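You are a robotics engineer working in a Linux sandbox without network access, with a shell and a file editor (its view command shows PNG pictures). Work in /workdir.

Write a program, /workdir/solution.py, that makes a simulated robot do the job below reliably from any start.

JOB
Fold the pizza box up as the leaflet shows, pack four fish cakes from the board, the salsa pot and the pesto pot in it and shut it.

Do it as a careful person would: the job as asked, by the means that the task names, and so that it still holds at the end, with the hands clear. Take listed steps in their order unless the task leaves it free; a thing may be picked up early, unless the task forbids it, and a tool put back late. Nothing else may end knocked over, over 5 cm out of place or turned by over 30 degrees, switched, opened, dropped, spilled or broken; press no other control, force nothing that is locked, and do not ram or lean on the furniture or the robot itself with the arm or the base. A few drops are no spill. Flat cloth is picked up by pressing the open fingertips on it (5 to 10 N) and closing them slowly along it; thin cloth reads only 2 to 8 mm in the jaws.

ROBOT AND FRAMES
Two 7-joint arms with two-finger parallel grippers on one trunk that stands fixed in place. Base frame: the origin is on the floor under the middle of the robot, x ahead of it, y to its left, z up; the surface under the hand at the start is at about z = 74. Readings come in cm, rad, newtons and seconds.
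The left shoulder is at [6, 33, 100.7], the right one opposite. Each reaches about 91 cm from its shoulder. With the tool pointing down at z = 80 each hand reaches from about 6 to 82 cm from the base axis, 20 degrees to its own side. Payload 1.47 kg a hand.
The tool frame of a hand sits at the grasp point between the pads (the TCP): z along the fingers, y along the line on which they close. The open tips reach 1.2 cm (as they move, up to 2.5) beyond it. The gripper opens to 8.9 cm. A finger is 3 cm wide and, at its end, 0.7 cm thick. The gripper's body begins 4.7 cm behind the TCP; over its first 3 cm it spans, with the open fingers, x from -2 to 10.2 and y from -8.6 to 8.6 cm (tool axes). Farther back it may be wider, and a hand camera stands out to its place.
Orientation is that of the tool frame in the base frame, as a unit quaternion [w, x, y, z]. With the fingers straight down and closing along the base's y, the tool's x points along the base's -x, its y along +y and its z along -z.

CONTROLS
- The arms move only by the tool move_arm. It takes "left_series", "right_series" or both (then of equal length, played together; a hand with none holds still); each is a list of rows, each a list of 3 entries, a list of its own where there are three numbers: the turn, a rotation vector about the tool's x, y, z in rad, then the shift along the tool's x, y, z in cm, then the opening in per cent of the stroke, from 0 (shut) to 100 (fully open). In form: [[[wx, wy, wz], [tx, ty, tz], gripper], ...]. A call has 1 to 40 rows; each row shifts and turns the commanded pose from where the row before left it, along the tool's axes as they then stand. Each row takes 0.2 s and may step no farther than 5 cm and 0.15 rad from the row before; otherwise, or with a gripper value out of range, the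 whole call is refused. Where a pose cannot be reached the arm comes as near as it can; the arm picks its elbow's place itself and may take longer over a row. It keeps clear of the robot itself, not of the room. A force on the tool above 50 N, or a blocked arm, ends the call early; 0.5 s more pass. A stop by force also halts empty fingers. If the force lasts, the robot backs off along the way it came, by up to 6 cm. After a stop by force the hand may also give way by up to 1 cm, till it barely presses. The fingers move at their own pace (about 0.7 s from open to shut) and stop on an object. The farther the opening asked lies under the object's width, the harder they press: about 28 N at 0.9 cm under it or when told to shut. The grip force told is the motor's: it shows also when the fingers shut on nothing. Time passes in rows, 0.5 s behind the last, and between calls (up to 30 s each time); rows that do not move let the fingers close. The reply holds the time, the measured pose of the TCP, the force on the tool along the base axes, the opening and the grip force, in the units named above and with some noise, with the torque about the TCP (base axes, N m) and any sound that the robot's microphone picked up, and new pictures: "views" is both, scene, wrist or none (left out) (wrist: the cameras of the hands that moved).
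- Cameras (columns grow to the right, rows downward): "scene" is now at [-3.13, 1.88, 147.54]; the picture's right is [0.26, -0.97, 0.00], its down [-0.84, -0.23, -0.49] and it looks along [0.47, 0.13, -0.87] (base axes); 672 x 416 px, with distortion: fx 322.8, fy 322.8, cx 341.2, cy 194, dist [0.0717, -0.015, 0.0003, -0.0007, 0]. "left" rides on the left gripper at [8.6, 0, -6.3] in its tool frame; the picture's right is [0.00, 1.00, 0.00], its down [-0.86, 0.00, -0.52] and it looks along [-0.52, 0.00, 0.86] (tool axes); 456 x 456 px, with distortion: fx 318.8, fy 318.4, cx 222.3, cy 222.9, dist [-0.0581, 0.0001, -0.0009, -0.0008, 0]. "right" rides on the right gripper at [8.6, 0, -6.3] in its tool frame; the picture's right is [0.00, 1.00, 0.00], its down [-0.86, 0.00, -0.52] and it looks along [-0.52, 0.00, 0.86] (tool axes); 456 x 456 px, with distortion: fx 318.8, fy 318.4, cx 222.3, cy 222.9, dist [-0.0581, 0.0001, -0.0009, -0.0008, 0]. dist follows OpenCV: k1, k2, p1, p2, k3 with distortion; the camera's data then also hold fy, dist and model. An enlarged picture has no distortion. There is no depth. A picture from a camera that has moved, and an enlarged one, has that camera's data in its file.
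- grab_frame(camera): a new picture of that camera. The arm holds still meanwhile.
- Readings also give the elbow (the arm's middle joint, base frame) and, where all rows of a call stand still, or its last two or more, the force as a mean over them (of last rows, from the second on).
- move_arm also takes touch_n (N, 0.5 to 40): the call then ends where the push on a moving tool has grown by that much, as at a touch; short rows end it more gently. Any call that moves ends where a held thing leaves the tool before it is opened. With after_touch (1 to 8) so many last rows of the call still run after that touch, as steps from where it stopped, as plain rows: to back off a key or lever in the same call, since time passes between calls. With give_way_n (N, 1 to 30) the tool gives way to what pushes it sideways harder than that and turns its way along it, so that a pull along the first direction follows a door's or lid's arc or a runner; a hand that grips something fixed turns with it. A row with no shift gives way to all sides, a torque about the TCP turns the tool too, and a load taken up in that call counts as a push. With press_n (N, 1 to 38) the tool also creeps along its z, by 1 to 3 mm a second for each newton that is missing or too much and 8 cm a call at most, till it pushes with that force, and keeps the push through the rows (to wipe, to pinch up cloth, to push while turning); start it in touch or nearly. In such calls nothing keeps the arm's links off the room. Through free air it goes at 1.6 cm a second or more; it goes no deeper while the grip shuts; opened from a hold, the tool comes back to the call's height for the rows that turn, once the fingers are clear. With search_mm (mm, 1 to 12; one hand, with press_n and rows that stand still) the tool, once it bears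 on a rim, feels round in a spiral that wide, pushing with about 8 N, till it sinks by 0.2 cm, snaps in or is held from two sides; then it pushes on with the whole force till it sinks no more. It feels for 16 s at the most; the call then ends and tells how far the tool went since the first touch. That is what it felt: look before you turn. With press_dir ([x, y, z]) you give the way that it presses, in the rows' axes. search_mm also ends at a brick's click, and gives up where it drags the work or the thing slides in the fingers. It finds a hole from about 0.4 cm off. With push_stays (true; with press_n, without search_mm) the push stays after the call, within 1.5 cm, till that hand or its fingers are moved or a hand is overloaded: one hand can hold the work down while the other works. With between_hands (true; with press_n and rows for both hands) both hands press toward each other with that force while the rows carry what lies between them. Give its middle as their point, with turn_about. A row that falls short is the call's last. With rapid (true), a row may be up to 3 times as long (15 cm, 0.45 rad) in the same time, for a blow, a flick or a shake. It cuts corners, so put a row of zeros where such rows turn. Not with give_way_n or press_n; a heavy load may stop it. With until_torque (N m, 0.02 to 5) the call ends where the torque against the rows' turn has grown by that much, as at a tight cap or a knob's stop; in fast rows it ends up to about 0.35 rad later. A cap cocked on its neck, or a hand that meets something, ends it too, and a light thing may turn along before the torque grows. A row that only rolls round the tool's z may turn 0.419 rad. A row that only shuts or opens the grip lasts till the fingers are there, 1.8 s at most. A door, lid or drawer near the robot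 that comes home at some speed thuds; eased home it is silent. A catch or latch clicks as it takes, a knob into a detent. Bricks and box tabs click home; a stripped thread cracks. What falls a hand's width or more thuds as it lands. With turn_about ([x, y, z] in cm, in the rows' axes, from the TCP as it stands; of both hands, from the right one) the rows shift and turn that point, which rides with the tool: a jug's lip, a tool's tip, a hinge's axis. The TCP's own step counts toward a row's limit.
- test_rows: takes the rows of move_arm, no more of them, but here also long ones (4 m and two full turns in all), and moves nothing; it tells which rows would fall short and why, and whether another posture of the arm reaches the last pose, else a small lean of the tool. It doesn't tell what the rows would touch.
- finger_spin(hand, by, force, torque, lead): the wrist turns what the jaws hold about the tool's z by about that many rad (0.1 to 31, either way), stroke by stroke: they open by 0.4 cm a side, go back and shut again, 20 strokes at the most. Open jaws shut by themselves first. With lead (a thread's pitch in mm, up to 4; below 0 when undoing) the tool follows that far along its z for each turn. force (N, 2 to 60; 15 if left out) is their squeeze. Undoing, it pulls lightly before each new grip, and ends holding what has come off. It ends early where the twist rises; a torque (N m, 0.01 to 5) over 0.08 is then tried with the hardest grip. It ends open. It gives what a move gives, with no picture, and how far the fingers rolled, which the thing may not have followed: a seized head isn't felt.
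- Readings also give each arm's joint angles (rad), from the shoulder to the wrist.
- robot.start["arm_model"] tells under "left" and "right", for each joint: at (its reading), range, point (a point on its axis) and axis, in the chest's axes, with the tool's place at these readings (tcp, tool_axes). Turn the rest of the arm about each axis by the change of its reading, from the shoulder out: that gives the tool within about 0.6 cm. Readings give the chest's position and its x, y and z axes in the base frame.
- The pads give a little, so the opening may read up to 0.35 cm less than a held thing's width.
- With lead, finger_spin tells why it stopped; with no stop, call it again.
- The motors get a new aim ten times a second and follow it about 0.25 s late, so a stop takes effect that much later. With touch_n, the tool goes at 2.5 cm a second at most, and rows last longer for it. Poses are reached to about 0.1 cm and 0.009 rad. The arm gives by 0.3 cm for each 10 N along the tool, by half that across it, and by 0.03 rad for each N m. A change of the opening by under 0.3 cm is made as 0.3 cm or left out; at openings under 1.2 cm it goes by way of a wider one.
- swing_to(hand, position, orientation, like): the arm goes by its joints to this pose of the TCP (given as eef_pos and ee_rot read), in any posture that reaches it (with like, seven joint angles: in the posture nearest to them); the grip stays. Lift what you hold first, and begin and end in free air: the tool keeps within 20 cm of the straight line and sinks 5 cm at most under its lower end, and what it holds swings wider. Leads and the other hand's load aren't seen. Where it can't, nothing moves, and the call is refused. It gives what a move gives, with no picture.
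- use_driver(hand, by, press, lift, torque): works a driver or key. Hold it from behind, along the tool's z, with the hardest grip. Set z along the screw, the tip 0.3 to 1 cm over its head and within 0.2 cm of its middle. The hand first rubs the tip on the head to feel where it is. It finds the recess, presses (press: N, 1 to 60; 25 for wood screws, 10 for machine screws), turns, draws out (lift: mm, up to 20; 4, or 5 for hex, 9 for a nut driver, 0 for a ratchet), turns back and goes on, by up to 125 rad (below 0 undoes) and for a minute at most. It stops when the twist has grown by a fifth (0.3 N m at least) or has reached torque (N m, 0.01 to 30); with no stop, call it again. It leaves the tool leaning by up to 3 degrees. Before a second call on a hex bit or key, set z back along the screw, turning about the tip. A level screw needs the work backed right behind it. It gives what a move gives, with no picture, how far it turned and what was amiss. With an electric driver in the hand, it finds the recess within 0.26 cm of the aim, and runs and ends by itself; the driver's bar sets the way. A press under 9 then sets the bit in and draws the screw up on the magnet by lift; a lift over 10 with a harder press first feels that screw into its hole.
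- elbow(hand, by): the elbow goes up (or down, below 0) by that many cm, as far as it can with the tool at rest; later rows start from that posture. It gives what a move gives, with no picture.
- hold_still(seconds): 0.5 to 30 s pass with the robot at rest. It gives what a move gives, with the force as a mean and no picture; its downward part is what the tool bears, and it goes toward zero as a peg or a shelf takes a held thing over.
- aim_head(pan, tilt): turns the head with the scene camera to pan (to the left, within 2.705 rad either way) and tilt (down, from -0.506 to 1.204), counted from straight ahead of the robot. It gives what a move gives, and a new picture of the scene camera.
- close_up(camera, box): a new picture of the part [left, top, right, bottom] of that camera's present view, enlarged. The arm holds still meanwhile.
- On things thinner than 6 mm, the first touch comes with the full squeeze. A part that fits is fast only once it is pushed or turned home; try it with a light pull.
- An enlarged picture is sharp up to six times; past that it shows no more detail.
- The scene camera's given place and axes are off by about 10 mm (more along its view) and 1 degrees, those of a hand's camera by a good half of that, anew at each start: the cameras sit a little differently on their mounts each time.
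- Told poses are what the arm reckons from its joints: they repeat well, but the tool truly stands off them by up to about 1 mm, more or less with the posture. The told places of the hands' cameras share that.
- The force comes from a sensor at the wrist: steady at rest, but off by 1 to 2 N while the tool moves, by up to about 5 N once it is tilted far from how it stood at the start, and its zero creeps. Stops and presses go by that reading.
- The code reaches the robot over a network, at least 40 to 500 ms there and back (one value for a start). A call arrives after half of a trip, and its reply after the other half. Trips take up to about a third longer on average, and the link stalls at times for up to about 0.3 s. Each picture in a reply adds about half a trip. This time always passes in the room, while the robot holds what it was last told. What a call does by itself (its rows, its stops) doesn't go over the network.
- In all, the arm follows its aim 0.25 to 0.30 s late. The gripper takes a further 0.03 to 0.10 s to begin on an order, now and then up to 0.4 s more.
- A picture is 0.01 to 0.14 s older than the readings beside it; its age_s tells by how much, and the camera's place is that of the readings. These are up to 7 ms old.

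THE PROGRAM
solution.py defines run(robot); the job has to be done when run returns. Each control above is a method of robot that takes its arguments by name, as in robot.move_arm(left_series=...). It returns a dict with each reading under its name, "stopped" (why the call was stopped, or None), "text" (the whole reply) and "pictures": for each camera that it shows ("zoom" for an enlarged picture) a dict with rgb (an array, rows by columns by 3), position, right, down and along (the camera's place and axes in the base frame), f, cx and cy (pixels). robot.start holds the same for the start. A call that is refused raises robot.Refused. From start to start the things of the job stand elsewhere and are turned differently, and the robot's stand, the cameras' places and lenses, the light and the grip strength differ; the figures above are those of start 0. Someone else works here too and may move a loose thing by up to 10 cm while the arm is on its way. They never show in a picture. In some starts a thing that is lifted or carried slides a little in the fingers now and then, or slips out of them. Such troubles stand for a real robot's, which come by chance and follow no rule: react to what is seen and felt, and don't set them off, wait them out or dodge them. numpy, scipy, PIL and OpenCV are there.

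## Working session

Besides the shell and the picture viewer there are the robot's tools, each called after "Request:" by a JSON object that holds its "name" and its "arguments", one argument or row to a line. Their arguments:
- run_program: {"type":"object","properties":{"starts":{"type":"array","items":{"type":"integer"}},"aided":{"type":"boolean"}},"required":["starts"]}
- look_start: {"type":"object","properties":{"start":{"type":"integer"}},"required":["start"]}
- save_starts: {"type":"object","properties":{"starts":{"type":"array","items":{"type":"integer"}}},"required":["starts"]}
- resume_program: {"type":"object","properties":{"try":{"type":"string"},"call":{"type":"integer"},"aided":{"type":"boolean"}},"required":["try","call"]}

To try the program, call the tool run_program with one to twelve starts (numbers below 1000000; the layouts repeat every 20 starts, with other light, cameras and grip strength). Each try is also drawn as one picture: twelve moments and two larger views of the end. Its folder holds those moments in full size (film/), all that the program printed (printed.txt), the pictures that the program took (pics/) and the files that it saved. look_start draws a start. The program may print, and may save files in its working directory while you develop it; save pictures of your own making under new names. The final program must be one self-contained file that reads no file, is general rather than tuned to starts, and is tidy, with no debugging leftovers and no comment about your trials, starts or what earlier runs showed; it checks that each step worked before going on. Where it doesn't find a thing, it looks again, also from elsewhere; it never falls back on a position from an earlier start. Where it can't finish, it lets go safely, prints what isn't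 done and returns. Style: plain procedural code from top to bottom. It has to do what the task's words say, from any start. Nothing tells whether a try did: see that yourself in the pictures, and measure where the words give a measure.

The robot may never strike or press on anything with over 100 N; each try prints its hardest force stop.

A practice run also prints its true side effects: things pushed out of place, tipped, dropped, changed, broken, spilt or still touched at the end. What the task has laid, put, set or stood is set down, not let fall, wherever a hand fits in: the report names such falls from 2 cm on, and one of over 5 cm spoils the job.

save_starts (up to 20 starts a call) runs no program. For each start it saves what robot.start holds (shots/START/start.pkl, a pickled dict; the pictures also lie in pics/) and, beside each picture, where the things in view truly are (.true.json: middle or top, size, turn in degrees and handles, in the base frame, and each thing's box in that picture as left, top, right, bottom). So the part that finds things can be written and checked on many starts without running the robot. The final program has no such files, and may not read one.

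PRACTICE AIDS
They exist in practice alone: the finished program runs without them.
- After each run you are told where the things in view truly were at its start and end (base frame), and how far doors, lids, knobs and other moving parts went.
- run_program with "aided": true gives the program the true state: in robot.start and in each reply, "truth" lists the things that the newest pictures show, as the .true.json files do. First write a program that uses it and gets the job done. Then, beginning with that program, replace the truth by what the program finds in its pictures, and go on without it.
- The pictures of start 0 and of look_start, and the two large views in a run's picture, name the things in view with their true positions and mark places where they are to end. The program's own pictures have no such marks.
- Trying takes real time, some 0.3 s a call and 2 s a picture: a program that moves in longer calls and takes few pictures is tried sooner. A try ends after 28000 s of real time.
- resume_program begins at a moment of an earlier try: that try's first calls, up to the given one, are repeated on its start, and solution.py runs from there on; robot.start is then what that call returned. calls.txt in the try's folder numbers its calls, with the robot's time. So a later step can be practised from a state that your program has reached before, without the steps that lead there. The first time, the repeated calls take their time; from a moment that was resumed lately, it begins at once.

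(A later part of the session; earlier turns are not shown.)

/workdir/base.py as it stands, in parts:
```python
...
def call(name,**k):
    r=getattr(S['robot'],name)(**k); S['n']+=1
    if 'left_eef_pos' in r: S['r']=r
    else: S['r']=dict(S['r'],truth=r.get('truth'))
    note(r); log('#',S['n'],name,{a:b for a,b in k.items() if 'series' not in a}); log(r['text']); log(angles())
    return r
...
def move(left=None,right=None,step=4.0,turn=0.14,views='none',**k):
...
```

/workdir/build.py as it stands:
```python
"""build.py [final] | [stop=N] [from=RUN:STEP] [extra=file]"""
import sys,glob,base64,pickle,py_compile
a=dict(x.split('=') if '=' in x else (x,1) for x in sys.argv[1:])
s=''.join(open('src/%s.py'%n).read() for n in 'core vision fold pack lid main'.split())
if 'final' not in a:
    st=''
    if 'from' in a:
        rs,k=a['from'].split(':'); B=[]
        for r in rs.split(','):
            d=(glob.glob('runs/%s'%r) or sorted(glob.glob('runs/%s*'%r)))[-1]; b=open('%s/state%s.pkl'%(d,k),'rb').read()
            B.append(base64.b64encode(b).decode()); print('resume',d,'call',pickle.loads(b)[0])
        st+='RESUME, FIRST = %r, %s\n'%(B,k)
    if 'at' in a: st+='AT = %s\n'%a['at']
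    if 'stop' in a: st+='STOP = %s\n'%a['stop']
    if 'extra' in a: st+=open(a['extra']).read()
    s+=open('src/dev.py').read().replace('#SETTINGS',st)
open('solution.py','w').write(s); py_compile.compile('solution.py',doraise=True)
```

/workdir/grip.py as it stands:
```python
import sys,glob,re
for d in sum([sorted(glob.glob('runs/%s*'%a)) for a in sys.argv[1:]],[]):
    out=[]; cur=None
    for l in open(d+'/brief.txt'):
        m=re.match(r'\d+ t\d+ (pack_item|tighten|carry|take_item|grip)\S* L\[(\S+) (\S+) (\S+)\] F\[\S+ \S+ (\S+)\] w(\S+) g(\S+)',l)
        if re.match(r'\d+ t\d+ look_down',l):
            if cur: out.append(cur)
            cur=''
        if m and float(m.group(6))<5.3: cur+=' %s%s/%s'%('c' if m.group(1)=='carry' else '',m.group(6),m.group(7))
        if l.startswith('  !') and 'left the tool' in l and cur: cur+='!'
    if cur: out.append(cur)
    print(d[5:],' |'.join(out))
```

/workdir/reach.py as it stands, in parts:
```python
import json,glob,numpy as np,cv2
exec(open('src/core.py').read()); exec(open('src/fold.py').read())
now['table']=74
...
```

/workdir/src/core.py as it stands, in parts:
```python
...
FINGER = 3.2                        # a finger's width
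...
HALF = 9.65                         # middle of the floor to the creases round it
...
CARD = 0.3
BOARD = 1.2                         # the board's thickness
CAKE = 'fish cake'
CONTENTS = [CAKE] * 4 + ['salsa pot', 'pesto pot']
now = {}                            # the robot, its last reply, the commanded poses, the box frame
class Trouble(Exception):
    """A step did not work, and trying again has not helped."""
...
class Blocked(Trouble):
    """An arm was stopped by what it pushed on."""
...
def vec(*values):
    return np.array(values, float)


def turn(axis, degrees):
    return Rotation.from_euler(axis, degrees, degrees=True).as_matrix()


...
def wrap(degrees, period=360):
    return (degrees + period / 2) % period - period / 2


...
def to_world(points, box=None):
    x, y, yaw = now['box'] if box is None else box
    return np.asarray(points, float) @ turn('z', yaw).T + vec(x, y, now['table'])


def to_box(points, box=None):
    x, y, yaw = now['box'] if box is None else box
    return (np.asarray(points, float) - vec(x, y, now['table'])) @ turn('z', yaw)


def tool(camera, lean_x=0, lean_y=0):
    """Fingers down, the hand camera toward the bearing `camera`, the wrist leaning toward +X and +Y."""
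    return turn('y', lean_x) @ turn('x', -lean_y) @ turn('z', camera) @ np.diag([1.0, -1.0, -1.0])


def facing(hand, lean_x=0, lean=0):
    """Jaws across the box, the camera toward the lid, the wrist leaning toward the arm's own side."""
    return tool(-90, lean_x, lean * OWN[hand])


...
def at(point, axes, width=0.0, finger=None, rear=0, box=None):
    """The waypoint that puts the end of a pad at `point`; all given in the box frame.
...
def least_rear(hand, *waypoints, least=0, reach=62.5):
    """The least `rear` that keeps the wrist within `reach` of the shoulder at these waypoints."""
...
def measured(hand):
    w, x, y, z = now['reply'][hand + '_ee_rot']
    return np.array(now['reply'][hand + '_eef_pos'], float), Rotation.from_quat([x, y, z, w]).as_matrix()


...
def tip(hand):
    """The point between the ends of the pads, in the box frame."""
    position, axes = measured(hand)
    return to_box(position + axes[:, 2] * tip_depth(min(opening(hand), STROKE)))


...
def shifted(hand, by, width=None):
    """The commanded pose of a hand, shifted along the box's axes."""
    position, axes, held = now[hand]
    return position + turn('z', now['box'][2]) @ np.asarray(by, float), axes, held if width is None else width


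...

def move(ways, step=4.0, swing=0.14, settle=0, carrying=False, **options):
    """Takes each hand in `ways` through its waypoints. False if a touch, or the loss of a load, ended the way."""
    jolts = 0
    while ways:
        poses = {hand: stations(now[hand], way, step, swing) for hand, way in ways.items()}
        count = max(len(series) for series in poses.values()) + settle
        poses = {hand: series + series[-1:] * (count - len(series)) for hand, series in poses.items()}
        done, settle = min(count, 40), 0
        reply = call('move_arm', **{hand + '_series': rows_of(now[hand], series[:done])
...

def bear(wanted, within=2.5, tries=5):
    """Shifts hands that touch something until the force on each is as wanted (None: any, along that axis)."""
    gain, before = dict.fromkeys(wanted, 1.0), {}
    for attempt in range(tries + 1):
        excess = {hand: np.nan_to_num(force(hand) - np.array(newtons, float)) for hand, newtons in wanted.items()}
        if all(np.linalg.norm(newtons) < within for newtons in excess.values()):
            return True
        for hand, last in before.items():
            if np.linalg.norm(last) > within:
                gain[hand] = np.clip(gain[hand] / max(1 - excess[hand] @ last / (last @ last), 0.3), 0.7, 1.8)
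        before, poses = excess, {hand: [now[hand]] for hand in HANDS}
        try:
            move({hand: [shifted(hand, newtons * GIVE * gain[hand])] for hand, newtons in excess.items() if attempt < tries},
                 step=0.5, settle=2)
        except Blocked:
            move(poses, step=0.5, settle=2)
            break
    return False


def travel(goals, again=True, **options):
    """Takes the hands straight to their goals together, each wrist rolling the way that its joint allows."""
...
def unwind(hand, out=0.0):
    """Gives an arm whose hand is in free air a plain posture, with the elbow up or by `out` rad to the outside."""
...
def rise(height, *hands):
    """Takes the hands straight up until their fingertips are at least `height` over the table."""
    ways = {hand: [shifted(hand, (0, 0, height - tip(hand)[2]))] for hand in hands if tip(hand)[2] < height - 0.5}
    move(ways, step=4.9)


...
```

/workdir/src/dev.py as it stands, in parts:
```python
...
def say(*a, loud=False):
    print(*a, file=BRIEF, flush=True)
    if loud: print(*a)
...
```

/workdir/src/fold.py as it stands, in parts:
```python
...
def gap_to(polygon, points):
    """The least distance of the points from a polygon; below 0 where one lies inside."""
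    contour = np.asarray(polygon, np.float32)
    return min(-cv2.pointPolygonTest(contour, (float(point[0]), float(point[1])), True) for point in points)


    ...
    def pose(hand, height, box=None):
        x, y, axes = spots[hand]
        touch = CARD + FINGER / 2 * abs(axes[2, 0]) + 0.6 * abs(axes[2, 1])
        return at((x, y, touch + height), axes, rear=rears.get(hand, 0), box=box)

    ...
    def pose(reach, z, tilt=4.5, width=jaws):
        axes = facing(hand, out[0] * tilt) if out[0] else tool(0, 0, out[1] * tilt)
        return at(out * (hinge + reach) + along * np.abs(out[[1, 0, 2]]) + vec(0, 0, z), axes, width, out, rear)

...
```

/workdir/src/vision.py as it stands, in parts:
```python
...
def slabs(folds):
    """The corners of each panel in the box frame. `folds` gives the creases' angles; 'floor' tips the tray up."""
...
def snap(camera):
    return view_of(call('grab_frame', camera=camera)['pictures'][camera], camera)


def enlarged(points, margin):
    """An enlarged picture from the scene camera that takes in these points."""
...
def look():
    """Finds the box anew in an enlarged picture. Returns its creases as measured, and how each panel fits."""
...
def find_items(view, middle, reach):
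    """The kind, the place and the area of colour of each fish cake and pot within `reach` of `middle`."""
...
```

```bash
cd /workdir && cp -r src old/src_f && cat > src/pack.py <<'E'


# ---------------------------------------------------------------- packing

RADIUS = 2.5                        # of a fish cake or a pot
ACROSS = -90                        # the camera's bearing with the jaws across the box
SLOTS = [vec(x, y) for y in (-5.65, -0.3, 5.05) for x in (3.7, -3.7)]
SPARE_SLOTS = [vec(x, y) for y in np.arange(-6, 5.6, 0.5) for x in (3.7, -3.7, 2.4, -2.4, 1.2, -1.2, 0)]


def box_spot(place):
    return to_box((*place, 0))[:2]


def near(spot, other_spot):
    return np.linalg.norm(spot - other_spot) < RADIUS + 0.1


def item_pose(spot, height, width, rear, camera=ACROSS):
    """The left hand round an item whose foot is `height` over the table at `spot` in the box frame."""
    return at((*spot, height + 0.35), tool(camera), width, rear=rear)


def look_down(kind, place):
    """Where the item near `place` is (None if it is gone), seen from straight above it, and its neighbours' spots."""
    for attempt in range(3):
        position, axes, width = item_pose(box_spot(place), 6, 6.6, 21)
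        position[:2] += place - (position + axes @ (8.6, 0, -6.3))[:2]
        travel({'left': (position, axes, width)}, settle=2)
        items = find_items(snap('left'), place, 11)
        found = min((item[1] for item in items if item[0] == kind), key=lambda seen: np.linalg.norm(seen - place), default=None)
        if found is None:
            break
        if np.linalg.norm(found - place) < 1.3:
            return found, [box_spot(item[1]) for item in items if item[1] is not found]
        place = found
    return None, []


def follow_box():
    """Looks whether the box has been moved. If not, its place is kept, so that the slots stay evenly spaced."""
    before = now['box']
    look()
    if np.linalg.norm((now['box'] - before) * (1, 1, 0.15)) < 0.9:
        now['box'] = before


def stand_back():
    travel({'left': at((0, 42, 22), facing('left', 0, 18), 6.6)})
    unwind('left')


def all_items():
    """The items in and round the box and on the board, seen from the head."""
    corners = np.concatenate([to_world(slabs({})[0])[:, :2], now['board']])
    view = enlarged(np.column_stack([corners, np.full(len(corners), now['table'])]), 11)
    return find_items(view, (corners.min(axis=0) + corners.max(axis=0)) / 2, 44)


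def room_at(spot, others):
    """The gap that an item at `spot`, and the fingers beside it, keep from the other items."""
    apart = np.abs(np.reshape(others, (-1, 2)) - spot)
    to_fingers = np.linalg.norm(np.maximum(apart - (4.2, FINGER / 2), 0), axis=1) - RADIUS
    return np.minimum(np.linalg.norm(apart, axis=1) - 2 * RADIUS, to_fingers).min(initial=9)


def room_for_fingers(spot, foot, width, camera, others):
    """The gap that the open fingers round an item keep from the other items, the tray's walls and the board's edge."""
    def outline(back, out):
        points = [(x, side * (width / 2 + y), 0) for x in (-FINGER / 2 - back, 0, FINGER / 2) for y in (0, out) for side in (1, -1)]
        return (*spot, 0) + points @ turn('z', camera).T

    pads, links = outline(0.4, 1.3), outline(1.2, 2.8)
    gaps = [np.linalg.norm(pads[:, :2] - other_spot, axis=1).min() - RADIUS for other_spot in others]
    gaps.append(min(np.sign(np.abs(spot).max() - HALF) * (np.abs(links).max(axis=1) - HALF)))
    if foot < BOARD:
        gaps.append(gap_to(now['board'], to_world(pads)) - 0.4)
    return min(gaps)


def grip_force():
    """The left hand's grip force, once it has steadied."""
    forces = [now['reply']['left_finger_force']]
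    while len(forces) < 12 and (len(forces) < 3 or np.ptp(forces[-3:]) > 1.6):
        forces.append(call('hold_still', seconds=0.5)['left_finger_force'])
    return np.median(forces[-3:])


def take(kind, spot, foot, wide, rear, camera):
    """Comes down round an item and grips it, a fish cake with about 5 N. False if a finger met something or it is not held."""
    travel({'left': item_pose(spot, 6, wide, rear, camera)})
    move({'left': [item_pose(spot, foot + 3.2, wide, rear, camera)]})
    if not move({'left': [item_pose(spot, foot, wide, rear, camera)]}, step=0.5, touch_n=4):
        return False
    for width in (4.05, 3.7) if kind == CAKE else (4.8, 4.45):
        move({'left': [item_pose(spot, foot, max(width, before), rear, camera) for before in (min(now['left'][2], 5.4), 0)]}, settle=3)
        if grip_force() > 2.6:
            return True
    return False


def carry(goal, others, rear, camera, level):
    """Carries the held item to `goal`, no higher than it has to, and sets it down. False if it was lost."""
    for attempt in range(8):
        start, width = tip('left')[:2], now['left'][2]
        if camera != ACROSS:
            way = [(start, 7, bearing) for bearing in np.linspace(camera, ACROSS, 12)]
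        else:
            line = np.linspace(start, goal, int(np.linalg.norm(goal - start) / 1.2) + 2)
            free = level and all(room_at(spot, others) > 0.25 for spot in line)
            heights = (1.5, 6, 6, BOARD + 0.9) if free else (3.6, 6.2, 6.2, BOARD + 3.3) if level else (5, 7, 7, 6)
            way = [(spot, np.interp(max(abs(spot[0]), spot[1]), (4.2, 5.4, 14.5, 18), heights), ACROSS) for spot in line]
            way += [(goal, height, ACROSS) for height in (1.1, 0.6, CARD)]
        if move({'left': [item_pose(spot, height, width, rear, bearing) for spot, height, bearing in way]},
                step=2, settle=2, carrying=True) and camera == ACROSS:
            return now['reply']['left_finger_force'] > 1
        if grip_force() < 1:
            break
        camera = -90 + wrap(np.degrees(np.arctan2(*measured('left')[1][1::-1, 0])) - now['box'][2] + 90)
        camera = ACROSS if abs(camera - ACROSS) < 5 else camera
    return False
E
echo
```

```text
(no output)
```

```bash
cd /workdir && python3 - <<'E'
s=open('src/pack.py').read()
s=s[:s.index('def take(kind')]+'''def take(kind, pose, foot, wide):
    """Comes down round an item and grips it, a fish cake with about 5 N. False if a finger met something or nothing is held."""
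    travel({'left': pose(6, wide)})
    move({'left': [pose(foot + 3.2, wide)]})
    if move({'left': [pose(foot, wide)]}, step=0.5, touch_n=4):
        move({'left': [pose(foot, 5.4)]})
        for width in (4.05, 3.7) if kind == CAKE else (4.8, 4.45):
            move({'left': [pose(foot, width)]}, settle=3)
            if grip_force() > 2.6:
                return True
    return False


def carry(goal, heights, rear):
    """Carries the held item to `goal` at its `heights` in the tray, over the wall and outside. False if it was lost."""
    for attempt in range(8):
        start, width = tip('left')[:2], now['left'][2]
        line = np.linspace(start, goal, int(np.linalg.norm(goal - start) / 1.2) + 2)
        way = list(zip(line, np.interp(np.maximum(np.abs(line[:, 0]), line[:, 1]), (4.2, 5.4, 14.5, 18), np.repeat(heights, (1, 2, 1)))))
        way += [(goal, height) for height in (1.1, 0.6, CARD)]
        if move({'left': [item_pose(spot, height, width, rear) for spot, height in way]}, step=2, settle=2, carrying=True):
            return True
        if grip_force() < 1:
            break
    return False


def pack_item(kind, place, others, taken, failed):
    """Takes an item to a free slot and notes that in `taken`; a grip that fails is noted in `failed`. True if it worked."""
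    place, neighbours = look_down(kind, place)
    if place is None:
        return False
    spot, off_board = box_spot(place), gap_to(now['board'], [place])
    others = neighbours + [seen for seen in others + taken if not any(near(seen, known) for known in neighbours + [spot])]
    inside = np.abs(spot).max() < HALF
    foot, wide = (CARD, 5.9) if inside else (BOARD if off_board < 2 else 0, 6.6)

    def merit(bearing):
        tries = sum(near(spot, before) and abs(bearing - used) < 25 for before, used in failed)
        return min(room_for_fingers(spot, foot, wide, bearing, others), 0.5) - 1.5 * tries

    camera = max(sorted(range(-120, 60, 15), key=lambda bearing: abs(bearing - ACROSS)), key=merit)
    if inside and merit(camera) < 0:
        taken.append(spot)
        return True
    slot = next((slot for slot in SLOTS + SPARE_SLOTS if room_at(slot, [s for s in taken if not near(s, spot)]) > 0.3), None)
    if slot is None:
        raise Trouble(f'there is no room for the {kind}')
    rear = least_rear('left', item_pose(spot, 6, 5, 0, camera), item_pose(slot, 6, 5, 0), least=0 if inside else 15)
    held = take(kind, lambda height, width: item_pose(spot, height, width, rear, camera), foot, wide)
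    if held:
        follow_box()
        spot = tip('left')[:2]
        if camera != ACROSS or 0 < off_board < 2:
            heights = 5, 7, 7
            move({'left': [item_pose(spot, 7, now['left'][2], rear, bearing) for bearing in np.linspace(camera, ACROSS, 12)]}, step=2)
        elif all(room_at(point, others) > 0.25 for point in np.linspace(spot, slot, 30)):
            heights = 1.5, 6, BOARD + 0.9
        else:
            heights = 3.6, 6, BOARD + 3.3
        held = carry(slot, heights, rear)
    else:
        failed.append((spot, camera))
    move({'left': [shifted('left', (0, 0, 0), max(5.6, now['left'][2]))]}, settle=2)
    rise(7, 'left')
    if held:
        taken.append(slot)
    return held


def pack():
    def order(item):
        """What lies in the box comes first, then the nearest things; what could not be gripped comes last."""
        spot = box_spot(item[1])
        return np.abs(spot).max() > HALF, sum(near(spot, before) for before, _ in failed), np.linalg.norm(spot)

    stand_back()
    look()
    taken, failed = [], []
    for attempt in range(14):
        items = sorted(all_items(), key=order)
        waiting = [(kind, place) for kind, place, _ in items if not any(near(box_spot(place), spot) for spot in taken)]
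        if len(items) == len(CONTENTS):
            taken = [spot for spot in taken if any(near(box_spot(place), spot) for _, place, _ in items)]
            if not waiting:
                return
        for number, (kind, place) in enumerate(waiting, 1):
            if not pack_item(kind, place, [box_spot(later) for _, later in waiting[number:]], taken, failed):
                break
        stand_back()
        follow_box()
    raise Trouble('not everything is in the box')
'''
open('src/pack.py','w').write(s)
s=open('src/core.py').read()
print(s[s.index('def move('):s.index('def bear(')])
E
```

```text
def move(ways, step=4.0, swing=0.14, settle=0, carrying=False, **options):
    """Takes each hand in `ways` through its waypoints. False if a touch, or the loss of a load, ended the way."""
    jolts = 0
    while ways:
        poses = {hand: stations(now[hand], way, step, swing) for hand, way in ways.items()}
        count = max(len(series) for series in poses.values()) + settle
        poses = {hand: series + series[-1:] * (count - len(series)) for hand, series in poses.items()}
        done, settle = min(count, 40), 0
        reply = call('move_arm', **{hand + '_series': rows_of(now[hand], series[:done])
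                                    for hand, series in poses.items()}, **options)
        for hand, series in poses.items():
            now[hand] = series[done - 1]
        short = re.search(r'\(row (\d+): ([^;]*); short by ([\d.]+) cm', reply['text'])
        if reply['stopped']:
            still = {hand: now[hand] for hand in HANDS if hand not in ways}
            for hand in HANDS:
                take_measured(hand)
            jolted = not jolts and any(f'({hand} hand)' in reply['stopped'] for hand in still)
            slipped, jolts = 'left the tool' in reply['stopped'], jolts + jolted
            if not (slipped or jolted or 'touch_n' in options):
                raise Blocked(reply['stopped'])
            # A stop also takes the push out of a hand that stood still.
            move({hand: [pose] for hand, pose in still.items() if np.linalg.norm(pose[0] - now[hand][0]) > 0.3},
                 step=0.5, settle=1)
            if carrying or not (slipped or jolted):
                return False
            row = re.search(r'row (\d+)', reply['stopped'])
            done = min(int(row.group(1)) if row else done, count - 1)
        elif short:
            done = int(short.group(1))
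            for hand, series in poses.items():
                now[hand] = series[done - 1]
                if hand + ' hand out of reach' in reply['text']:
                    take_measured(hand)
            if float(short.group(3)) > 1.2:
                raise OutOfReach(short.group(2))
        ways = {hand: series[done:] for hand, series in poses.items() if done < count}
    return True
```

```bash
cd /workdir && python3 - <<'E'
s=open('src/core.py').read()
s=s.replace("""    jolts = 0
    while ways:
        poses = {hand: stations""","""    jolts = 0
    for _ in range(30):
        if not ways:
            return True
        poses = {hand: stations""")
s=s.replace("""        ways = {hand: series[done:] for hand, series in poses.items() if done < count}
    return True
""","""        ways = {hand: series[done:] for hand, series in poses.items() if done < count}
    raise Blocked('a move was stopped again and again')
""")
open('src/core.py','w').write(s)
s=open('src/pack.py').read()
s=s.replace("""step=2, settle=2, carrying=True):
            return True
""","""step=2, settle=2, carrying=True):
            return now['reply']['left_finger_force'] > 1
""")
open('src/pack.py','w').write(s)
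E
python3 build.py from=091_start32,091_start34:8
```

```text
resume runs/091_start32 call 248
resume runs/091_start34 call 273
```

Request:
{"name": "resume_program", "arguments": {
  "try": "091_start32",
  "call": 248,
  "aided": true
}}

```text
start 32: the program ran to its end; ended at 675 s after 119 calls; force stops 0; side effects: none; picture: runs/095_start32/film.png
truly, at the start (base frame, cm): pizza box middle [47.1, -17.2, 74.1], turned -166.0 degrees; fish cake middle [52.2, 13.6, 76.2], turned -177.0 degrees; pizza box inside top [47.1, -17.4, 74.3], turned -166.0 degrees; fish cake middle [64.2, 13.4, 76.2], turned -127.0 degrees; fish cake middle [58.0, 7.5, 76.2], turned 133.0 degrees; fish cake middle [58.5, 19.5, 76.2], turned -77.0 degrees; salsa pot middle [70.8, 19.6, 76.5], turned -47.0 degrees; pesto pot middle [65.0, 25.7, 76.5], turned -27.0 degrees; pizza box front wall middle [44.2, -5.5, 74.1], turned to -0.0 degrees (shut 90.0, open 0.0); pizza box wall top middle [43.6, -2.8, 74.1], turned to -0.0 degrees (shut 90.0, open 0.0); pizza box right side middle [35.3, -20.0, 74.1], turned to 0.0 degrees (shut 90.0, open 0.0); pizza box inner wall middle [43.0, -0.2, 74.1], turned to 0.0 degrees (shut 90.0, open 0.0); pizza box right front ear middle [32.5, -8.1, 74.1], turned to -0.0 degrees (shut 90.0, open 0.0); pizza box left side middle [58.8, -14.4, 74.1], turned to 0.0 degrees (shut 90.0, open 0.0); pizza box left front ear middle [55.9, -2.5, 74.1], turned to -0.0 degrees (shut 90.0, open 0.0); pizza box back wall middle [49.9, -28.9, 74.1], turned to -0.0 degrees (shut 90.0, open 0.0)
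truly, at the end (base frame, cm): pizza box middle [43.0, -7.0, 74.1], turned 180.0 degrees; pesto pot middle [39.1, -1.8, 75.6], turned -27.0 degrees; pizza box wall top middle [43.1, 2.4, 79.0], turned to 81.2 degrees (shut 90.0, open 0.0); pizza box front wall middle [43.1, 2.7, 76.6], turned to 89.5 degrees (shut 90.0, open 0.0); pizza box inner wall middle [43.1, 2.0, 76.7], turned to 97.8 degrees (shut 90.0, open 0.0); pizza box lid flap middle [43.1, 1.5, 76.9], turned to 86.8 degrees (shut 90.0, open 0.0); pizza box back wall middle [43.0, -16.8, 76.6], turned to 87.4 degrees (shut 90.0, open 0.0); pizza box left back ear middle [49.9, -16.4, 76.6], turned to 89.6 degrees (shut 90.0, open 0.0); pizza box lid middle [43.0, -7.7, 78.9], turned to 92.9 degrees (shut 90.0, open 0.0); board middle [61.5, 16.6, 74.6], turned -47.0 degrees; pizza box right lid wing middle [34.0, -7.3, 77.0], turned to 95.0 degrees (shut 90.0, open 0.0); pizza box left lid wing middle [52.2, -7.4, 77.0], turned to 89.9 degrees (shut 90.0, open 0.0); pizza box left side middle [52.7, -7.1, 76.6], turned to 89.3 degrees (shut 90.0, open 0.0); pizza box right side middle [33.4, -6.9, 76.6], turned to 90.6 degrees (shut 90.0, open 0.0); box leaflet middle [83.5, -30.7, 87.3], turned -76.0 degrees
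truly, parts that move: pizza box front wall turns from 90 (shut) to 0 (open) degrees: -0 at the start, -0 to 90.6 on the way, 89.5 at the end; pizza box wall top turns from 90 (shut) to 0 (open) degrees: -0 at the start, -0 to 97.4 on the way, 81.2 at the end; pizza box right side turns from 90 (shut) to 0 (open) degrees: 0 at the start, 0 to 145.2 on the way, 90.6 at the end; pizza box inner wall turns from 90 (shut) to 0 (open) degrees: 0 at the start, -1.6 to 109.1 on the way, 97.8 at the end; pizza box right front ear turns from 90 (shut) to 0 (open) degrees: -0 at the start, -25.2 to 154.2 on the way, 89.6 at the end; pizza box left side turns from 90 (shut) to 0 (open) degrees: 0 at the start, 0 to 147.8 on the way, 89.3 at the end; pizza box left front ear turns from 90 (shut) to 0 (open) degrees: -0 at the start, -32.3 to 152.7 on the way, 89.6 at the end; pizza box back wall turns from 90 (shut) to 0 (open) degrees: -0 at the start, -0 to 90.5 on the way, 87.4 at the end
The box is folded, packed and shut.
t675 367 bw=87 fw=90 iw=98 l=93 lbe=90 lf=87 lfe=90 llw=90 ls=89 rbe=90 rfe=90 rlw=96 rs=91 wt=81
```

```bash
cd /workdir && sed -i 's/(pack_item|tighten|carry|take_item|grip)/(pack_item|tighten|carry|take|grip_force)/' grip.py && python3 grip.py 095; grep -v "   fit" runs/095_start32/brief.txt | sed -n 12,42p | cut -c1-150
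```

```text
095_start32  4.2/5.8 4.2/4.8 4.2/5.2 c4.2/4.7 | 4.2/6.5 4.2/5.8 4.2/4.9 c4.2/5.7 | 4.2/7.2 4.3/8.2 4.3/4.7 4.3/4.8 4.3/4.8 c4.3/4.6 | 4.2/4.9 4.2/5.5 4.2/5.5 c4.2/5.5 | 5.0/2.4 5.0/2.6 5.0/2.8 5.0/19.3 5.0/19.2 5.0/18.8 c5.0/19.2 | 5.0/1.8 5.0/1.5 5.0/1.4 5.0/19.1 5.0/19.1 5.0/19.7 c5.0/19.5 c5.0/19.1!
260 t483 grip_force:1048<take:1060 L[14.8 14.9 1.9] F[0.6 -0.3 -0.4] w4.2 g5.2 R[9.2 -29.5 24.2] F[0.2 0.9 0.5] w3.5 g0.0 
262 t490 carry:1072<pack_item:1112 L[3.8 -5.7 1.0] F[0.4 -0.1 0.5] w4.2 g4.7 
263 t491 pack_item:1115<pack:1139 L[3.8 -5.6 1.2] F[0.6 -0.3 0.3] w5.6 g0.2 
264 t492 rise:297<pack_item:1116 L[3.7 -5.7 6.9] F[0.5 -0.4 -0.1] w5.6 g0.0 
265 t495 look_down:992<pack_item:1081 L[9.1 26.0 6.8] F[0.5 0.0 0.1] w6.6 g0.0 
   items 266 f[9.0 21.2] a19.8 e[-0.01 -0.00]
267 t496 take:1054<pack_item:1101 L[9.0 21.2 6.6] F[1.0 -0.3 0.1] w6.6 g0.1 
268 t497 take:1055<pack_item:1101 L[9.0 21.1 5.0] F[0.6 -0.4 -0.2] w6.6 g0.1 
269 t499 take:1056<pack_item:1101 L[9.0 21.1 1.8] F[0.6 -0.3 0.2] w6.6 g0.1 
270 t500 take:1057<pack_item:1101 L[9.0 21.1 1.9] F[0.7 -0.6 0.1] w5.4 g0.1 
271 t502 take:1059<pack_item:1101 L[9.0 21.2 1.9] F[0.6 -0.6 0.0] w4.2 g6.5 
272 t504 grip_force:1048<take:1060 L[9.0 21.2 1.9] F[0.6 -0.6 0.1] w4.2 g5.8 R[9.2 -29.5 24.2] F[-0.0 0.9 0.6] w3.5 g0.1 
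273 t505 grip_force:1048<take:1060 L[9.0 21.2 1.9] F[0.6 -0.6 0.0] w4.2 g4.9 R[9.2 -29.5 24.2] F[-0.0 0.9 0.6] w3.5 g0.1 
275 t512 carry:1072<pack_item:1112 L[-3.7 -5.8 1.0] F[0.5 -0.4 -0.1] w4.2 g5.7 
276 t514 pack_item:1115<pack:1139 L[-3.7 -5.7 1.2] F[0.5 -0.5 0.1] w5.6 g0.0 
277 t515 rise:297<pack_item:1116 L[-3.7 -5.7 7.0] F[0.5 -0.5 0.0] w5.6 g0.1 
278 t518 look_down:992<pack_item:1081 L[21.1 25.9 6.8] F[1.0 -0.3 0.2] w6.6 g0.0 
   items 279 f[21.0 21.0] a20.0 e[0.02 -0.03] s[27.2 25.8] a0.8 e[-0.39 -1.47] p[21.6 30.6] a1.6 e[-0.12 -2.75]
280 t519 take:1054<pack_item:1101 L[21.1 20.9 6.6] F[0.4 -0.5 0.2] w6.6 g0.1 
281 t520 take:1055<pack_item:1101 L[21.0 20.9 5.1] F[0.6 -0.6 0.2] w6.6 g0.2 
282 t522 take:1056<pack_item:1101 L[21.0 21.0 1.8] F[0.7 -0.6 0.3] w6.6 g0.0 
283 t522 take:1057<pack_item:1101 L[21.0 20.9 1.8] F[0.6 -0.6 0.2] w5.4 g0.1 
284 t524 take:1059<pack_item:1101 L[21.0 21.0 1.9] F[0.4 -0.4 1.0] w4.2 g7.2 
285 t525 grip_force:1048<take:1060 L[21.0 20.9 1.8] F[0.5 -0.4 0.5] w4.3 g8.2 R[9.2 -29.5 24.2] F[-0.1 0.9 0.4] w3.5 g0.1 
286 t526 grip_force:1048<take:1060 L[21.0 21.0 1.8] F[0.6 -0.5 0.2] w4.3 g4.7 R[9.2 -29.5 24.2] F[-0.2 0.9 0.5] w3.5 g0.0 
287 t527 grip_force:1048<take:1060 L[21.0 21.0 1.8] F[0.7 -0.5 0.2] w4.3 g4.8 R[9.2 -29.5 24.2] F[-0.1 0.9 0.5] w3.5 g0.0 
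288 t528 grip_force:1048<take:1060 L[21.0 21.0 1.8] F[0.7 -0.5 0.1] w4.3 g4.8 R[9.2 -29.5 24.2] F[-0.1 0.9 0.5] w3.5 g0.2 
290 t535 carry:1072<pack_item:1112 L[3.7 -0.3 0.9] F[0.6 -0.4 -0.2] w4.3 g4.6 
291 t536 pack_item:1115<pack:1139 L[3.7 -0.3 1.1] F[0.6 -0.4 0.1] w5.6 g0.1 
292 t538 rise:297<pack_item:1116 L[3.7 -0.3 7.0] F[0.7 -0.4 0.1] w5.6 g0.1 
293 t540 look_down:992<pack_item:1081 L[15.2 32.0 6.8] F[0.7 -0.2 0.2] w6.6 g0.0 
```

Request:
{"name": "resume_program", "arguments": {
  "try": "091_start34",
  "call": 273,
  "aided": true
}}

```text
start 34: the program ran to its end; ended at 789 s after 111 calls; force stops 0; side effects: none; picture: runs/096_start34/film.png
truly, at the start (base frame, cm): pizza box middle [47.9, -25.5, 74.1], turned 153.0 degrees; fish cake middle [51.5, 6.7, 76.2], turned -153.0 degrees; pizza box inside top [47.9, -25.7, 74.3], turned 153.0 degrees; fish cake middle [49.0, 14.7, 76.2], turned -103.0 degrees; fish cake middle [43.2, 4.2, 76.2], turned 107.0 degrees; fish cake middle [40.8, 12.2, 76.2], turned 157.0 degrees; salsa pot middle [60.1, 9.3, 76.5], turned -73.0 degrees; pesto pot middle [57.6, 17.3, 76.5], turned -53.0 degrees; board middle [50.4, 10.7, 74.6], turned -73.0 degrees; pizza box right side middle [37.2, -20.1, 74.1], turned to 0.0 degrees (shut 90.0, open 0.0); pizza box right back ear middle [31.8, -30.9, 74.1], turned to 0.0 degrees (shut 90.0, open 0.0); pizza box right front ear middle [42.7, -9.2, 74.1], turned to -0.0 degrees (shut 90.0, open 0.0); pizza box back wall middle [42.5, -36.3, 74.1], turned to -0.0 degrees (shut 90.0, open 0.0); pizza box front wall middle [53.4, -14.7, 74.1], turned to -0.0 degrees (shut 90.0, open 0.0); pizza box wall top middle [54.6, -12.3, 74.1], turned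 to -0.0 degrees (shut 90.0, open 0.0); pizza box inner wall middle [55.8, -9.9, 74.1], turned to 0.0 degrees (shut 90.0, open 0.0)
truly, at the end (base frame, cm): pizza box middle [45.4, -15.6, 74.1], turned 180.0 degrees; pesto pot middle [41.8, -10.7, 75.6], turned -52.0 degrees; pizza box wall top middle [45.4, -6.3, 79.0], turned to 81.6 degrees (shut 90.0, open 0.0); pizza box front wall middle [45.4, -6.0, 76.6], turned to 89.5 degrees (shut 90.0, open 0.0); board middle [50.4, 10.7, 74.6], turned -73.0 degrees; pizza box inner wall middle [45.4, -6.7, 76.7], turned to 97.5 degrees (shut 90.0, open 0.0); pizza box lid flap middle [45.4, -7.1, 76.9], turned to 86.8 degrees (shut 90.0, open 0.0); pizza box back wall middle [45.3, -25.4, 76.6], turned to 87.4 degrees (shut 90.0, open 0.0); pizza box right front ear middle [38.7, -6.3, 76.5], turned to 89.6 degrees (shut 90.0, open 0.0); pizza box left back ear middle [52.3, -25.0, 76.5], turned to 89.4 degrees (shut 90.0, open 0.0); pizza box lid middle [45.4, -16.4, 78.9], turned to 92.8 degrees (shut 90.0, open 0.0); pizza box right lid wing middle [36.3, -16.0, 77.0], turned to 94.4 degrees (shut 90.0, open 0.0); pizza box left lid wing middle [54.6, -16.1, 77.0], turned to 90.2 degrees (shut 90.0, open 0.0); pizza box right side middle [35.8, -15.6, 76.6], turned to 90.6 degrees (shut 90.0, open 0.0); pizza box left side middle [55.0, -15.7, 76.6], turned to 90.0 degrees (shut 90.0, open 0.0); box leaflet middle [78.8, -33.3, 87.3], turned -96.0 degrees
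truly, parts that move: pizza box right side turns from 90 (shut) to 0 (open) degrees: 0 at the start, 0 to 146.8 on the way, 90.6 at the end; pizza box right back ear turns from 90 (shut) to 0 (open) degrees: 0 at the start, -27.9 to 158.3 on the way, 89.4 at the end; pizza box right front ear turns from 90 (shut) to 0 (open) degrees: -0 at the start, -28 to 151.6 on the way, 89.6 at the end; pizza box back wall turns from 90 (shut) to 0 (open) degrees: -0 at the start, -0.2 to 90.5 on the way, 87.4 at the end; pizza box front wall turns from 90 (shut) to 0 (open) degrees: -0 at the start, -0 to 90.5 on the way, 89.5 at the end; pizza box wall top turns from 90 (shut) to 0 (open) degrees: -0 at the start, -0 to 97.8 on the way, 81.6 at the end; pizza box inner wall turns from 90 (shut) to 0 (open) degrees: 0 at the start, 0 to 109.2 on the way, 97.5 at the end; pizza box lid flap turns from 90 (shut) to 0 (open) degrees: 0 at the start, 0 to 103.4 on the way, 86.8 at the end
The box is folded, packed and shut.
t788 384 bw=87 fw=90 iw=98 l=93 lbe=89 lf=87 lfe=90 llw=90 ls=90 rbe=89 rfe=90 rlw=95 rs=91 wt=82
```

```bash
cd /workdir && python3 grip.py 096; grep "   items" runs/096_start34/brief.txt | cut -c1-200
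```

```text
096_start34  4.3/5.6 4.3/5.8 4.3/5.4 c4.3/5.4 | 4.2/4.8 4.2/5.5 4.2/4.9 4.2/5.3 c4.2/5.2 | 5.0/15.9 5.0/16.0 5.0/15.8 c5.0/16.2 | 4.2/5.2 4.2/5.3 4.2/5.0 c4.2/5.1 | 4.2/4.5 4.2/4.9 4.2/5.7 c4.2/5.3 | 5.0/18.0 5.0/18.5 5.0/17.9 c5.0/16.0!
   items 277 f[-2.2 20.3] a18.9 e[-0.07 -0.07] f[3.5 30.9] a18.9 e[-0.08 -0.01] f[6.0 22.9] a18.9 e[-0.13 -0.05] f[-4.7 28.4] a18.9 e[-0.14 -0.04] s[11.9 25.0] a4.4 e[-2.77 -0.55] p[11.0 33.2] a2.2 e[
   items 279 f[-2.2 20.5] a19.9 e[-0.01 0.07] f[6.0 23.1] a19.4 e[-0.14 0.15] f[-4.0 28.7] a14.0 e[0.56 0.31]
   items 292 f[6.0 23.0] a19.8 e[-0.09 0.08] f[4.2 31.3] a13.8 e[0.57 0.33] s[14.6 25.7] a2.4 e[-0.08 0.14]
   items 306 s[8.3 25.2] a2.1 e[-0.29 0.15] p[12.2 34.2] a2.1 e[0.01 0.66]
   items 308 s[8.5 25.2] a2.1 e[-0.08 0.14]
   items 321 f[3.6 31.1] a19.8 e[-0.02 0.20] f[-4.7 28.5] a19.8 e[-0.08 0.12]
   items 334 f[3.5 31.1] a19.8 e[-0.04 0.13] p[12.6 33.9] a2.1 e[0.39 0.37]
   items 347 p[12.2 33.7] a2.2 e[0.06 0.19]
   items 349 p[12.2 33.7] a2.1 e[-0.02 0.13]
   items 363 f[3.3 5.0] a19.4 e[-0.68 0.15] f[-4.2 -5.0] a19.3 e[-0.65 0.39] f[3.1 -5.5] a19.2 e[-0.61 0.27] f[-4.1 -0.1] a18.9 e[-0.68 0.27] s[3.5 -0.3] a1.2 e[-0.43 0.07] p[-3.6 5.1] a1.5 e[-0.13 0.
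```

```bash
cd /workdir && python3 build.py from=091_start32,091_start34:8 at=406 stop=8; grep -E "^(40[3-9]) " runs/091_start34/brief.txt runs/091_start32/brief.txt | cut -c1-130
```

```text
resume runs/091_start32 call 248
resume runs/091_start34 call 273
runs/091_start34/brief.txt:404 t768 pack_item:1057<pack:1087 L[3.5 30.9 4.9] F[0.0 -0.3 -0.5] w6.6 g0.2 
runs/091_start34/brief.txt:405 t770 pack_item:1058<pack:1087 L[3.6 31.0 4.0] F[0.1 -0.4 -0.1] w6.6 g0.1 
runs/091_start34/brief.txt:406 t771 pack_item:1065<pack:1087 L[3.6 31.0 4.0] F[-0.3 -0.4 0.4] w6.6 g0.1 
runs/091_start34/brief.txt:407 t772 rise:295<pack_item:1066 L[3.5 31.0 6.9] F[0.0 -0.6 -0.5] w6.6 g0.0 
runs/091_start34/brief.txt:408 t774 stand_back:1001<pack:1089 L[-0.1 42.0 21.9] F[0.0 -0.5 -0.6] w6.6 g0.2 
runs/091_start32/brief.txt:403 t699 pack_item:1065<pack:1087 L[5.1 14.7 1.6] F[0.5 -0.4 1.0] w6.6 g0.5 
runs/091_start32/brief.txt:404 t700 rise:295<pack_item:1066 L[5.1 14.7 7.0] F[1.0 -0.5 -0.4] w6.6 g0.1 
runs/091_start32/brief.txt:405 t702 stand_back:1001<pack:1089 L[-0.1 42.0 21.9] F[0.9 -0.4 -0.3] w6.6 g0.1 
runs/091_start32/brief.txt:408 t704 let_go:1236 L[-0.1 42.1 22.3] F[0.8 -0.5 -0.1] w7.8 g0.1 R[9.3 -29.4 24.3] F[0.2 0.8 0.6] w4.7
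runs/091_start32/brief.txt:409 t707 let_go:1237 L[-0.0 52.2 38.2] F[0.9 -0.8 -0.4] w7.8 g0.0 R[9.2 -39.4 40.4] F[0.1 0.8 0.7] w4.7
```

```bash
cd /workdir && python3 build.py from=091_start32,091_start34:8 at=405 stop=8
```

```text
resume runs/091_start32 call 248
resume runs/091_start34 call 273
```

Request:
{"name": "resume_program", "arguments": {
  "try": "091_start32",
  "call": 405,
  "aided": true
}}

```text
start 32: the program ran to its end; ended at 855 s after 133 calls; force stops 0; side effects: none; picture: runs/097_start32/film.png
truly, at the start (base frame, cm): pizza box middle [47.1, -17.2, 74.1], turned -166.0 degrees; fish cake middle [52.2, 13.6, 76.2], turned -177.0 degrees; pizza box inside top [47.1, -17.4, 74.3], turned -166.0 degrees; fish cake middle [64.2, 13.4, 76.2], turned -127.0 degrees; fish cake middle [58.0, 7.5, 76.2], turned 133.0 degrees; fish cake middle [58.5, 19.5, 76.2], turned -77.0 degrees; salsa pot middle [70.8, 19.6, 76.5], turned -47.0 degrees; pesto pot middle [65.0, 25.7, 76.5], turned -27.0 degrees; pizza box front wall middle [44.2, -5.5, 74.1], turned to -0.0 degrees (shut 90.0, open 0.0); pizza box wall top middle [43.6, -2.8, 74.1], turned to -0.0 degrees (shut 90.0, open 0.0); pizza box right side middle [35.3, -20.0, 74.1], turned to 0.0 degrees (shut 90.0, open 0.0); pizza box inner wall middle [43.0, -0.2, 74.1], turned to 0.0 degrees (shut 90.0, open 0.0); pizza box right front ear middle [32.5, -8.1, 74.1], turned to -0.0 degrees (shut 90.0, open 0.0); pizza box left side middle [58.8, -14.4, 74.1], turned to 0.0 degrees (shut 90.0, open 0.0); pizza box left front ear middle [55.9, -2.5, 74.1], turned to -0.0 degrees (shut 90.0, open 0.0); pizza box back wall middle [49.9, -28.9, 74.1], turned to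 -0.0 degrees (shut 90.0, open 0.0)
truly, at the end (base frame, cm): pizza box middle [43.0, -7.5, 74.1], turned 180.0 degrees; fish cake middle [46.9, -13.3, 75.3], turned 133.0 degrees; pizza box inside top [43.0, -7.7, 74.3], turned 180.0 degrees; fish cake middle [46.9, -2.5, 75.3], turned -147.0 degrees; fish cake middle [47.0, -13.6, 77.4], turned -127.0 degrees; fish cake middle [39.3, -13.1, 75.3], turned -79.0 degrees; salsa pot middle [46.8, -7.9, 75.6], turned -46.0 degrees; pesto pot middle [39.4, -7.8, 75.6], turned -28.0 degrees; pizza box lid flap middle [42.9, -35.4, 90.0], turned to 58.8 degrees (shut 90.0, open 0.0); pizza box left lid wing middle [52.1, -27.5, 84.3], turned to 89.9 degrees (shut 90.0, open 0.0); pizza box lid middle [42.9, -28.3, 82.6], turned to -0.5 degrees (shut 90.0, open 0.0); pizza box right lid wing middle [33.9, -27.4, 84.3], turned to 95.9 degrees (shut 90.0, open 0.0)
truly, parts that move: pizza box front wall turns from 90 (shut) to 0 (open) degrees: -0 at the start, -0 to 89.5 on the way, 89.5 at the end; pizza box wall top turns from 90 (shut) to 0 (open) degrees: -0 at the start, -0 to 81.2 on the way, 81.2 at the end; pizza box right side turns from 90 (shut) to 0 (open) degrees: 0 at the start, 0 to 90.6 on the way, 90.6 at the end; pizza box inner wall turns from 90 (shut) to 0 (open) degrees: 0 at the start, 0 to 97.9 on the way, 97.8 at the end; pizza box right front ear turns from 90 (shut) to 0 (open) degrees: -0 at the start, -0 to -0 on the way, -0 at the end; pizza box left side turns from 90 (shut) to 0 (open) degrees: 0 at the start, 0 to 88.8 on the way, 88.8 at the end; pizza box left front ear turns from 90 (shut) to 0 (open) degrees: -0 at the start, -0 to 89.6 on the way, 89.6 at the end; pizza box back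 wall turns from 90 (shut) to 0 (open) degrees: -0 at the start, -0 to 37.6 on the way, 37.4 at the end
FAILED at 535 pack box[-0.10 0.05 0.22] bw=37 fw=90 iw=98 lbe=86 lf=59 lfe=90 llw=90 ls=89 rbe=92 rfe=90 rlw=96 rs=91 wt=81
Stopped: not everything is in the box. Not done: pack the box; shut the box
t855 538 bw=37 fw=90 iw=98 lbe=86 lf=59 lfe=90 llw=90 ls=89 rbe=92 rfe=90 rlw=96 rs=91 wt=81
```

Request:
{"name": "resume_program", "arguments": {
  "try": "091_start34",
  "call": 408,
  "aided": true
}}

```text
start 34: the program ran to its end; ended at 959 s after 128 calls; force stops 0; side effects: none; picture: runs/098_start34/film.png
truly, at the start (base frame, cm): pizza box middle [47.9, -25.5, 74.1], turned 153.0 degrees; fish cake middle [51.5, 6.7, 76.2], turned -153.0 degrees; pizza box inside top [47.9, -25.7, 74.3], turned 153.0 degrees; fish cake middle [49.0, 14.7, 76.2], turned -103.0 degrees; fish cake middle [43.2, 4.2, 76.2], turned 107.0 degrees; fish cake middle [40.8, 12.2, 76.2], turned 157.0 degrees; salsa pot middle [60.1, 9.3, 76.5], turned -73.0 degrees; pesto pot middle [57.6, 17.3, 76.5], turned -53.0 degrees; board middle [50.4, 10.7, 74.6], turned -73.0 degrees; pizza box right side middle [37.2, -20.1, 74.1], turned to 0.0 degrees (shut 90.0, open 0.0); pizza box right back ear middle [31.8, -30.9, 74.1], turned to 0.0 degrees (shut 90.0, open 0.0); pizza box right front ear middle [42.7, -9.2, 74.1], turned to -0.0 degrees (shut 90.0, open 0.0); pizza box back wall middle [42.5, -36.3, 74.1], turned to -0.0 degrees (shut 90.0, open 0.0); pizza box front wall middle [53.4, -14.7, 74.1], turned to -0.0 degrees (shut 90.0, open 0.0); pizza box wall top middle [54.6, -12.3, 74.1], turned to -0.0 degrees (shut 90.0, open 0.0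); pizza box inner wall middle [55.8, -9.9, 74.1], turned to 0.0 degrees (shut 90.0, open 0.0)
truly, at the end (base frame, cm): pizza box middle [45.3, -16.3, 74.1], turned 180.0 degrees; fish cake middle [49.0, -22.0, 75.3], turned 106.0 degrees; pizza box inside top [45.3, -16.5, 74.3], turned 180.0 degrees; fish cake middle [41.5, -21.5, 75.3], turned -153.0 degrees; fish cake middle [41.5, -21.8, 77.4], turned 154.0 degrees; fish cake middle [48.7, -16.8, 75.3], turned -152.0 degrees; salsa pot middle [49.1, -22.3, 77.7], turned -78.0 degrees; pesto pot middle [41.2, -16.6, 75.6], turned -47.0 degrees; pizza box lid flap middle [45.2, -44.1, 90.1], turned to 58.2 degrees (shut 90.0, open 0.0); pizza box left lid wing middle [54.4, -36.2, 84.3], turned to 90.2 degrees (shut 90.0, open 0.0); pizza box lid middle [45.2, -37.0, 82.6], turned to -0.4 degrees (shut 90.0, open 0.0); pizza box right lid wing middle [36.2, -36.1, 84.3], turned to 95.4 degrees (shut 90.0, open 0.0)
truly, parts that move: pizza box right side turns from 90 (shut) to 0 (open) degrees: 0 at the start, 0 to 90.6 on the way, 90.6 at the end; pizza box right back ear turns from 90 (shut) to 0 (open) degrees: 0 at the start, 0 to 91.3 on the way, 91.3 at the end; pizza box right front ear turns from 90 (shut) to 0 (open) degrees: -0 at the start, -0 to 89.6 on the way, 89.6 at the end; pizza box back wall turns from 90 (shut) to 0 (open) degrees: -0 at the start, -0 to 38 on the way, 37.7 at the end; pizza box front wall turns from 90 (shut) to 0 (open) degrees: -0 at the start, -0 to 89.5 on the way, 89.5 at the end; pizza box wall top turns from 90 (shut) to 0 (open) degrees: -0 at the start, -0 to 81.6 on the way, 81.6 at the end; pizza box inner wall turns from 90 (shut) to 0 (open) degrees: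 0 at the start, 0 to 97.5 on the way, 97.5 at the end; pizza box lid flap turns from 90 (shut) to 0 (open) degrees: 58.2 at the start, 58.2 to 58.2 on the way, 58.2 at the end
FAILED at 530 pack box[0.01 -0.08 0.21] bw=38 fw=90 iw=98 lbe=89 lf=58 lfe=90 llw=90 ls=90 rbe=91 rfe=90 rlw=95 rs=91 wt=82
Stopped: not everything is in the box. Not done: pack the box; shut the box
t959 533 bw=38 fw=90 iw=98 lbe=89 lf=58 lfe=90 llw=90 ls=90 rbe=91 rfe=90 rlw=95 rs=91 wt=82
```

```bash
cd /workdir && python3 - <<'E'
s=open('src/pack.py').read()
s=s.replace("def pack_item(kind, place, others, taken, failed):","def pack_item(kind, place, later, taken, failed):")
s=s.replace("""    spot, off_board = box_spot(place), gap_to(now['board'], [place])
    others = neighbours + [seen for seen in others + taken if not any(near(seen, known) for known in neighbours + [spot])]
""","""    spot, off_board, others = box_spot(place), gap_to(now['board'], [place]), []
    for seen in taken + neighbours + later:
        if not any(near(seen, known) for known in others + [spot]):
            others.append(seen)
""")
s=s.replace("""    if inside and merit(camera) < 0:
        taken.append(spot)
        return True
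    slot = next((slot for slot in SLOTS + SPARE_SLOTS if room_at(slot, [s for s in taken if not near(s, spot)]) > 0.3), None)
""","""    slot = next((slot for slot in SLOTS + SPARE_SLOTS if room_at(slot, others) > 0.3), None)
    if inside and (slot is None or merit(camera) < 0 or np.linalg.norm(slot - spot) < 0.3):
        taken.append(spot)
        return True
""")
open('src/pack.py','w').write(s)
E
cat > x5.py <<'E'
_carry = carry
DROPS = [((3, 6.1), CARD), ((-1, 12.6), 0), ((0.5, 1.5), CARD), None, ((-2, -2), CARD), None, None, None, None, None, None, None]
def carry(goal, heights, rear):
    d = DROPS.pop(0) if DROPS else None
    if d is None: return _carry(goal, heights, rear)
    w = now['left'][2]; s = tip('left')[:2]
    move({'left': [item_pose(s, 7, w, rear), item_pose(d[0], 7, w, rear), item_pose(d[0], 6, w, 0), item_pose(d[0], d[1] + 3.2, w, 0)]}, step=2, settle=2)
    move({'left': [item_pose(d[0], d[1] + 3.2, 5.8, 0)]}, settle=2)
    say('   DROPPED', d)
    return False
E
python3 build.py from=091_start32:8 stop=8 extra=x5.py
```

```text
resume runs/091_start32 call 248
```

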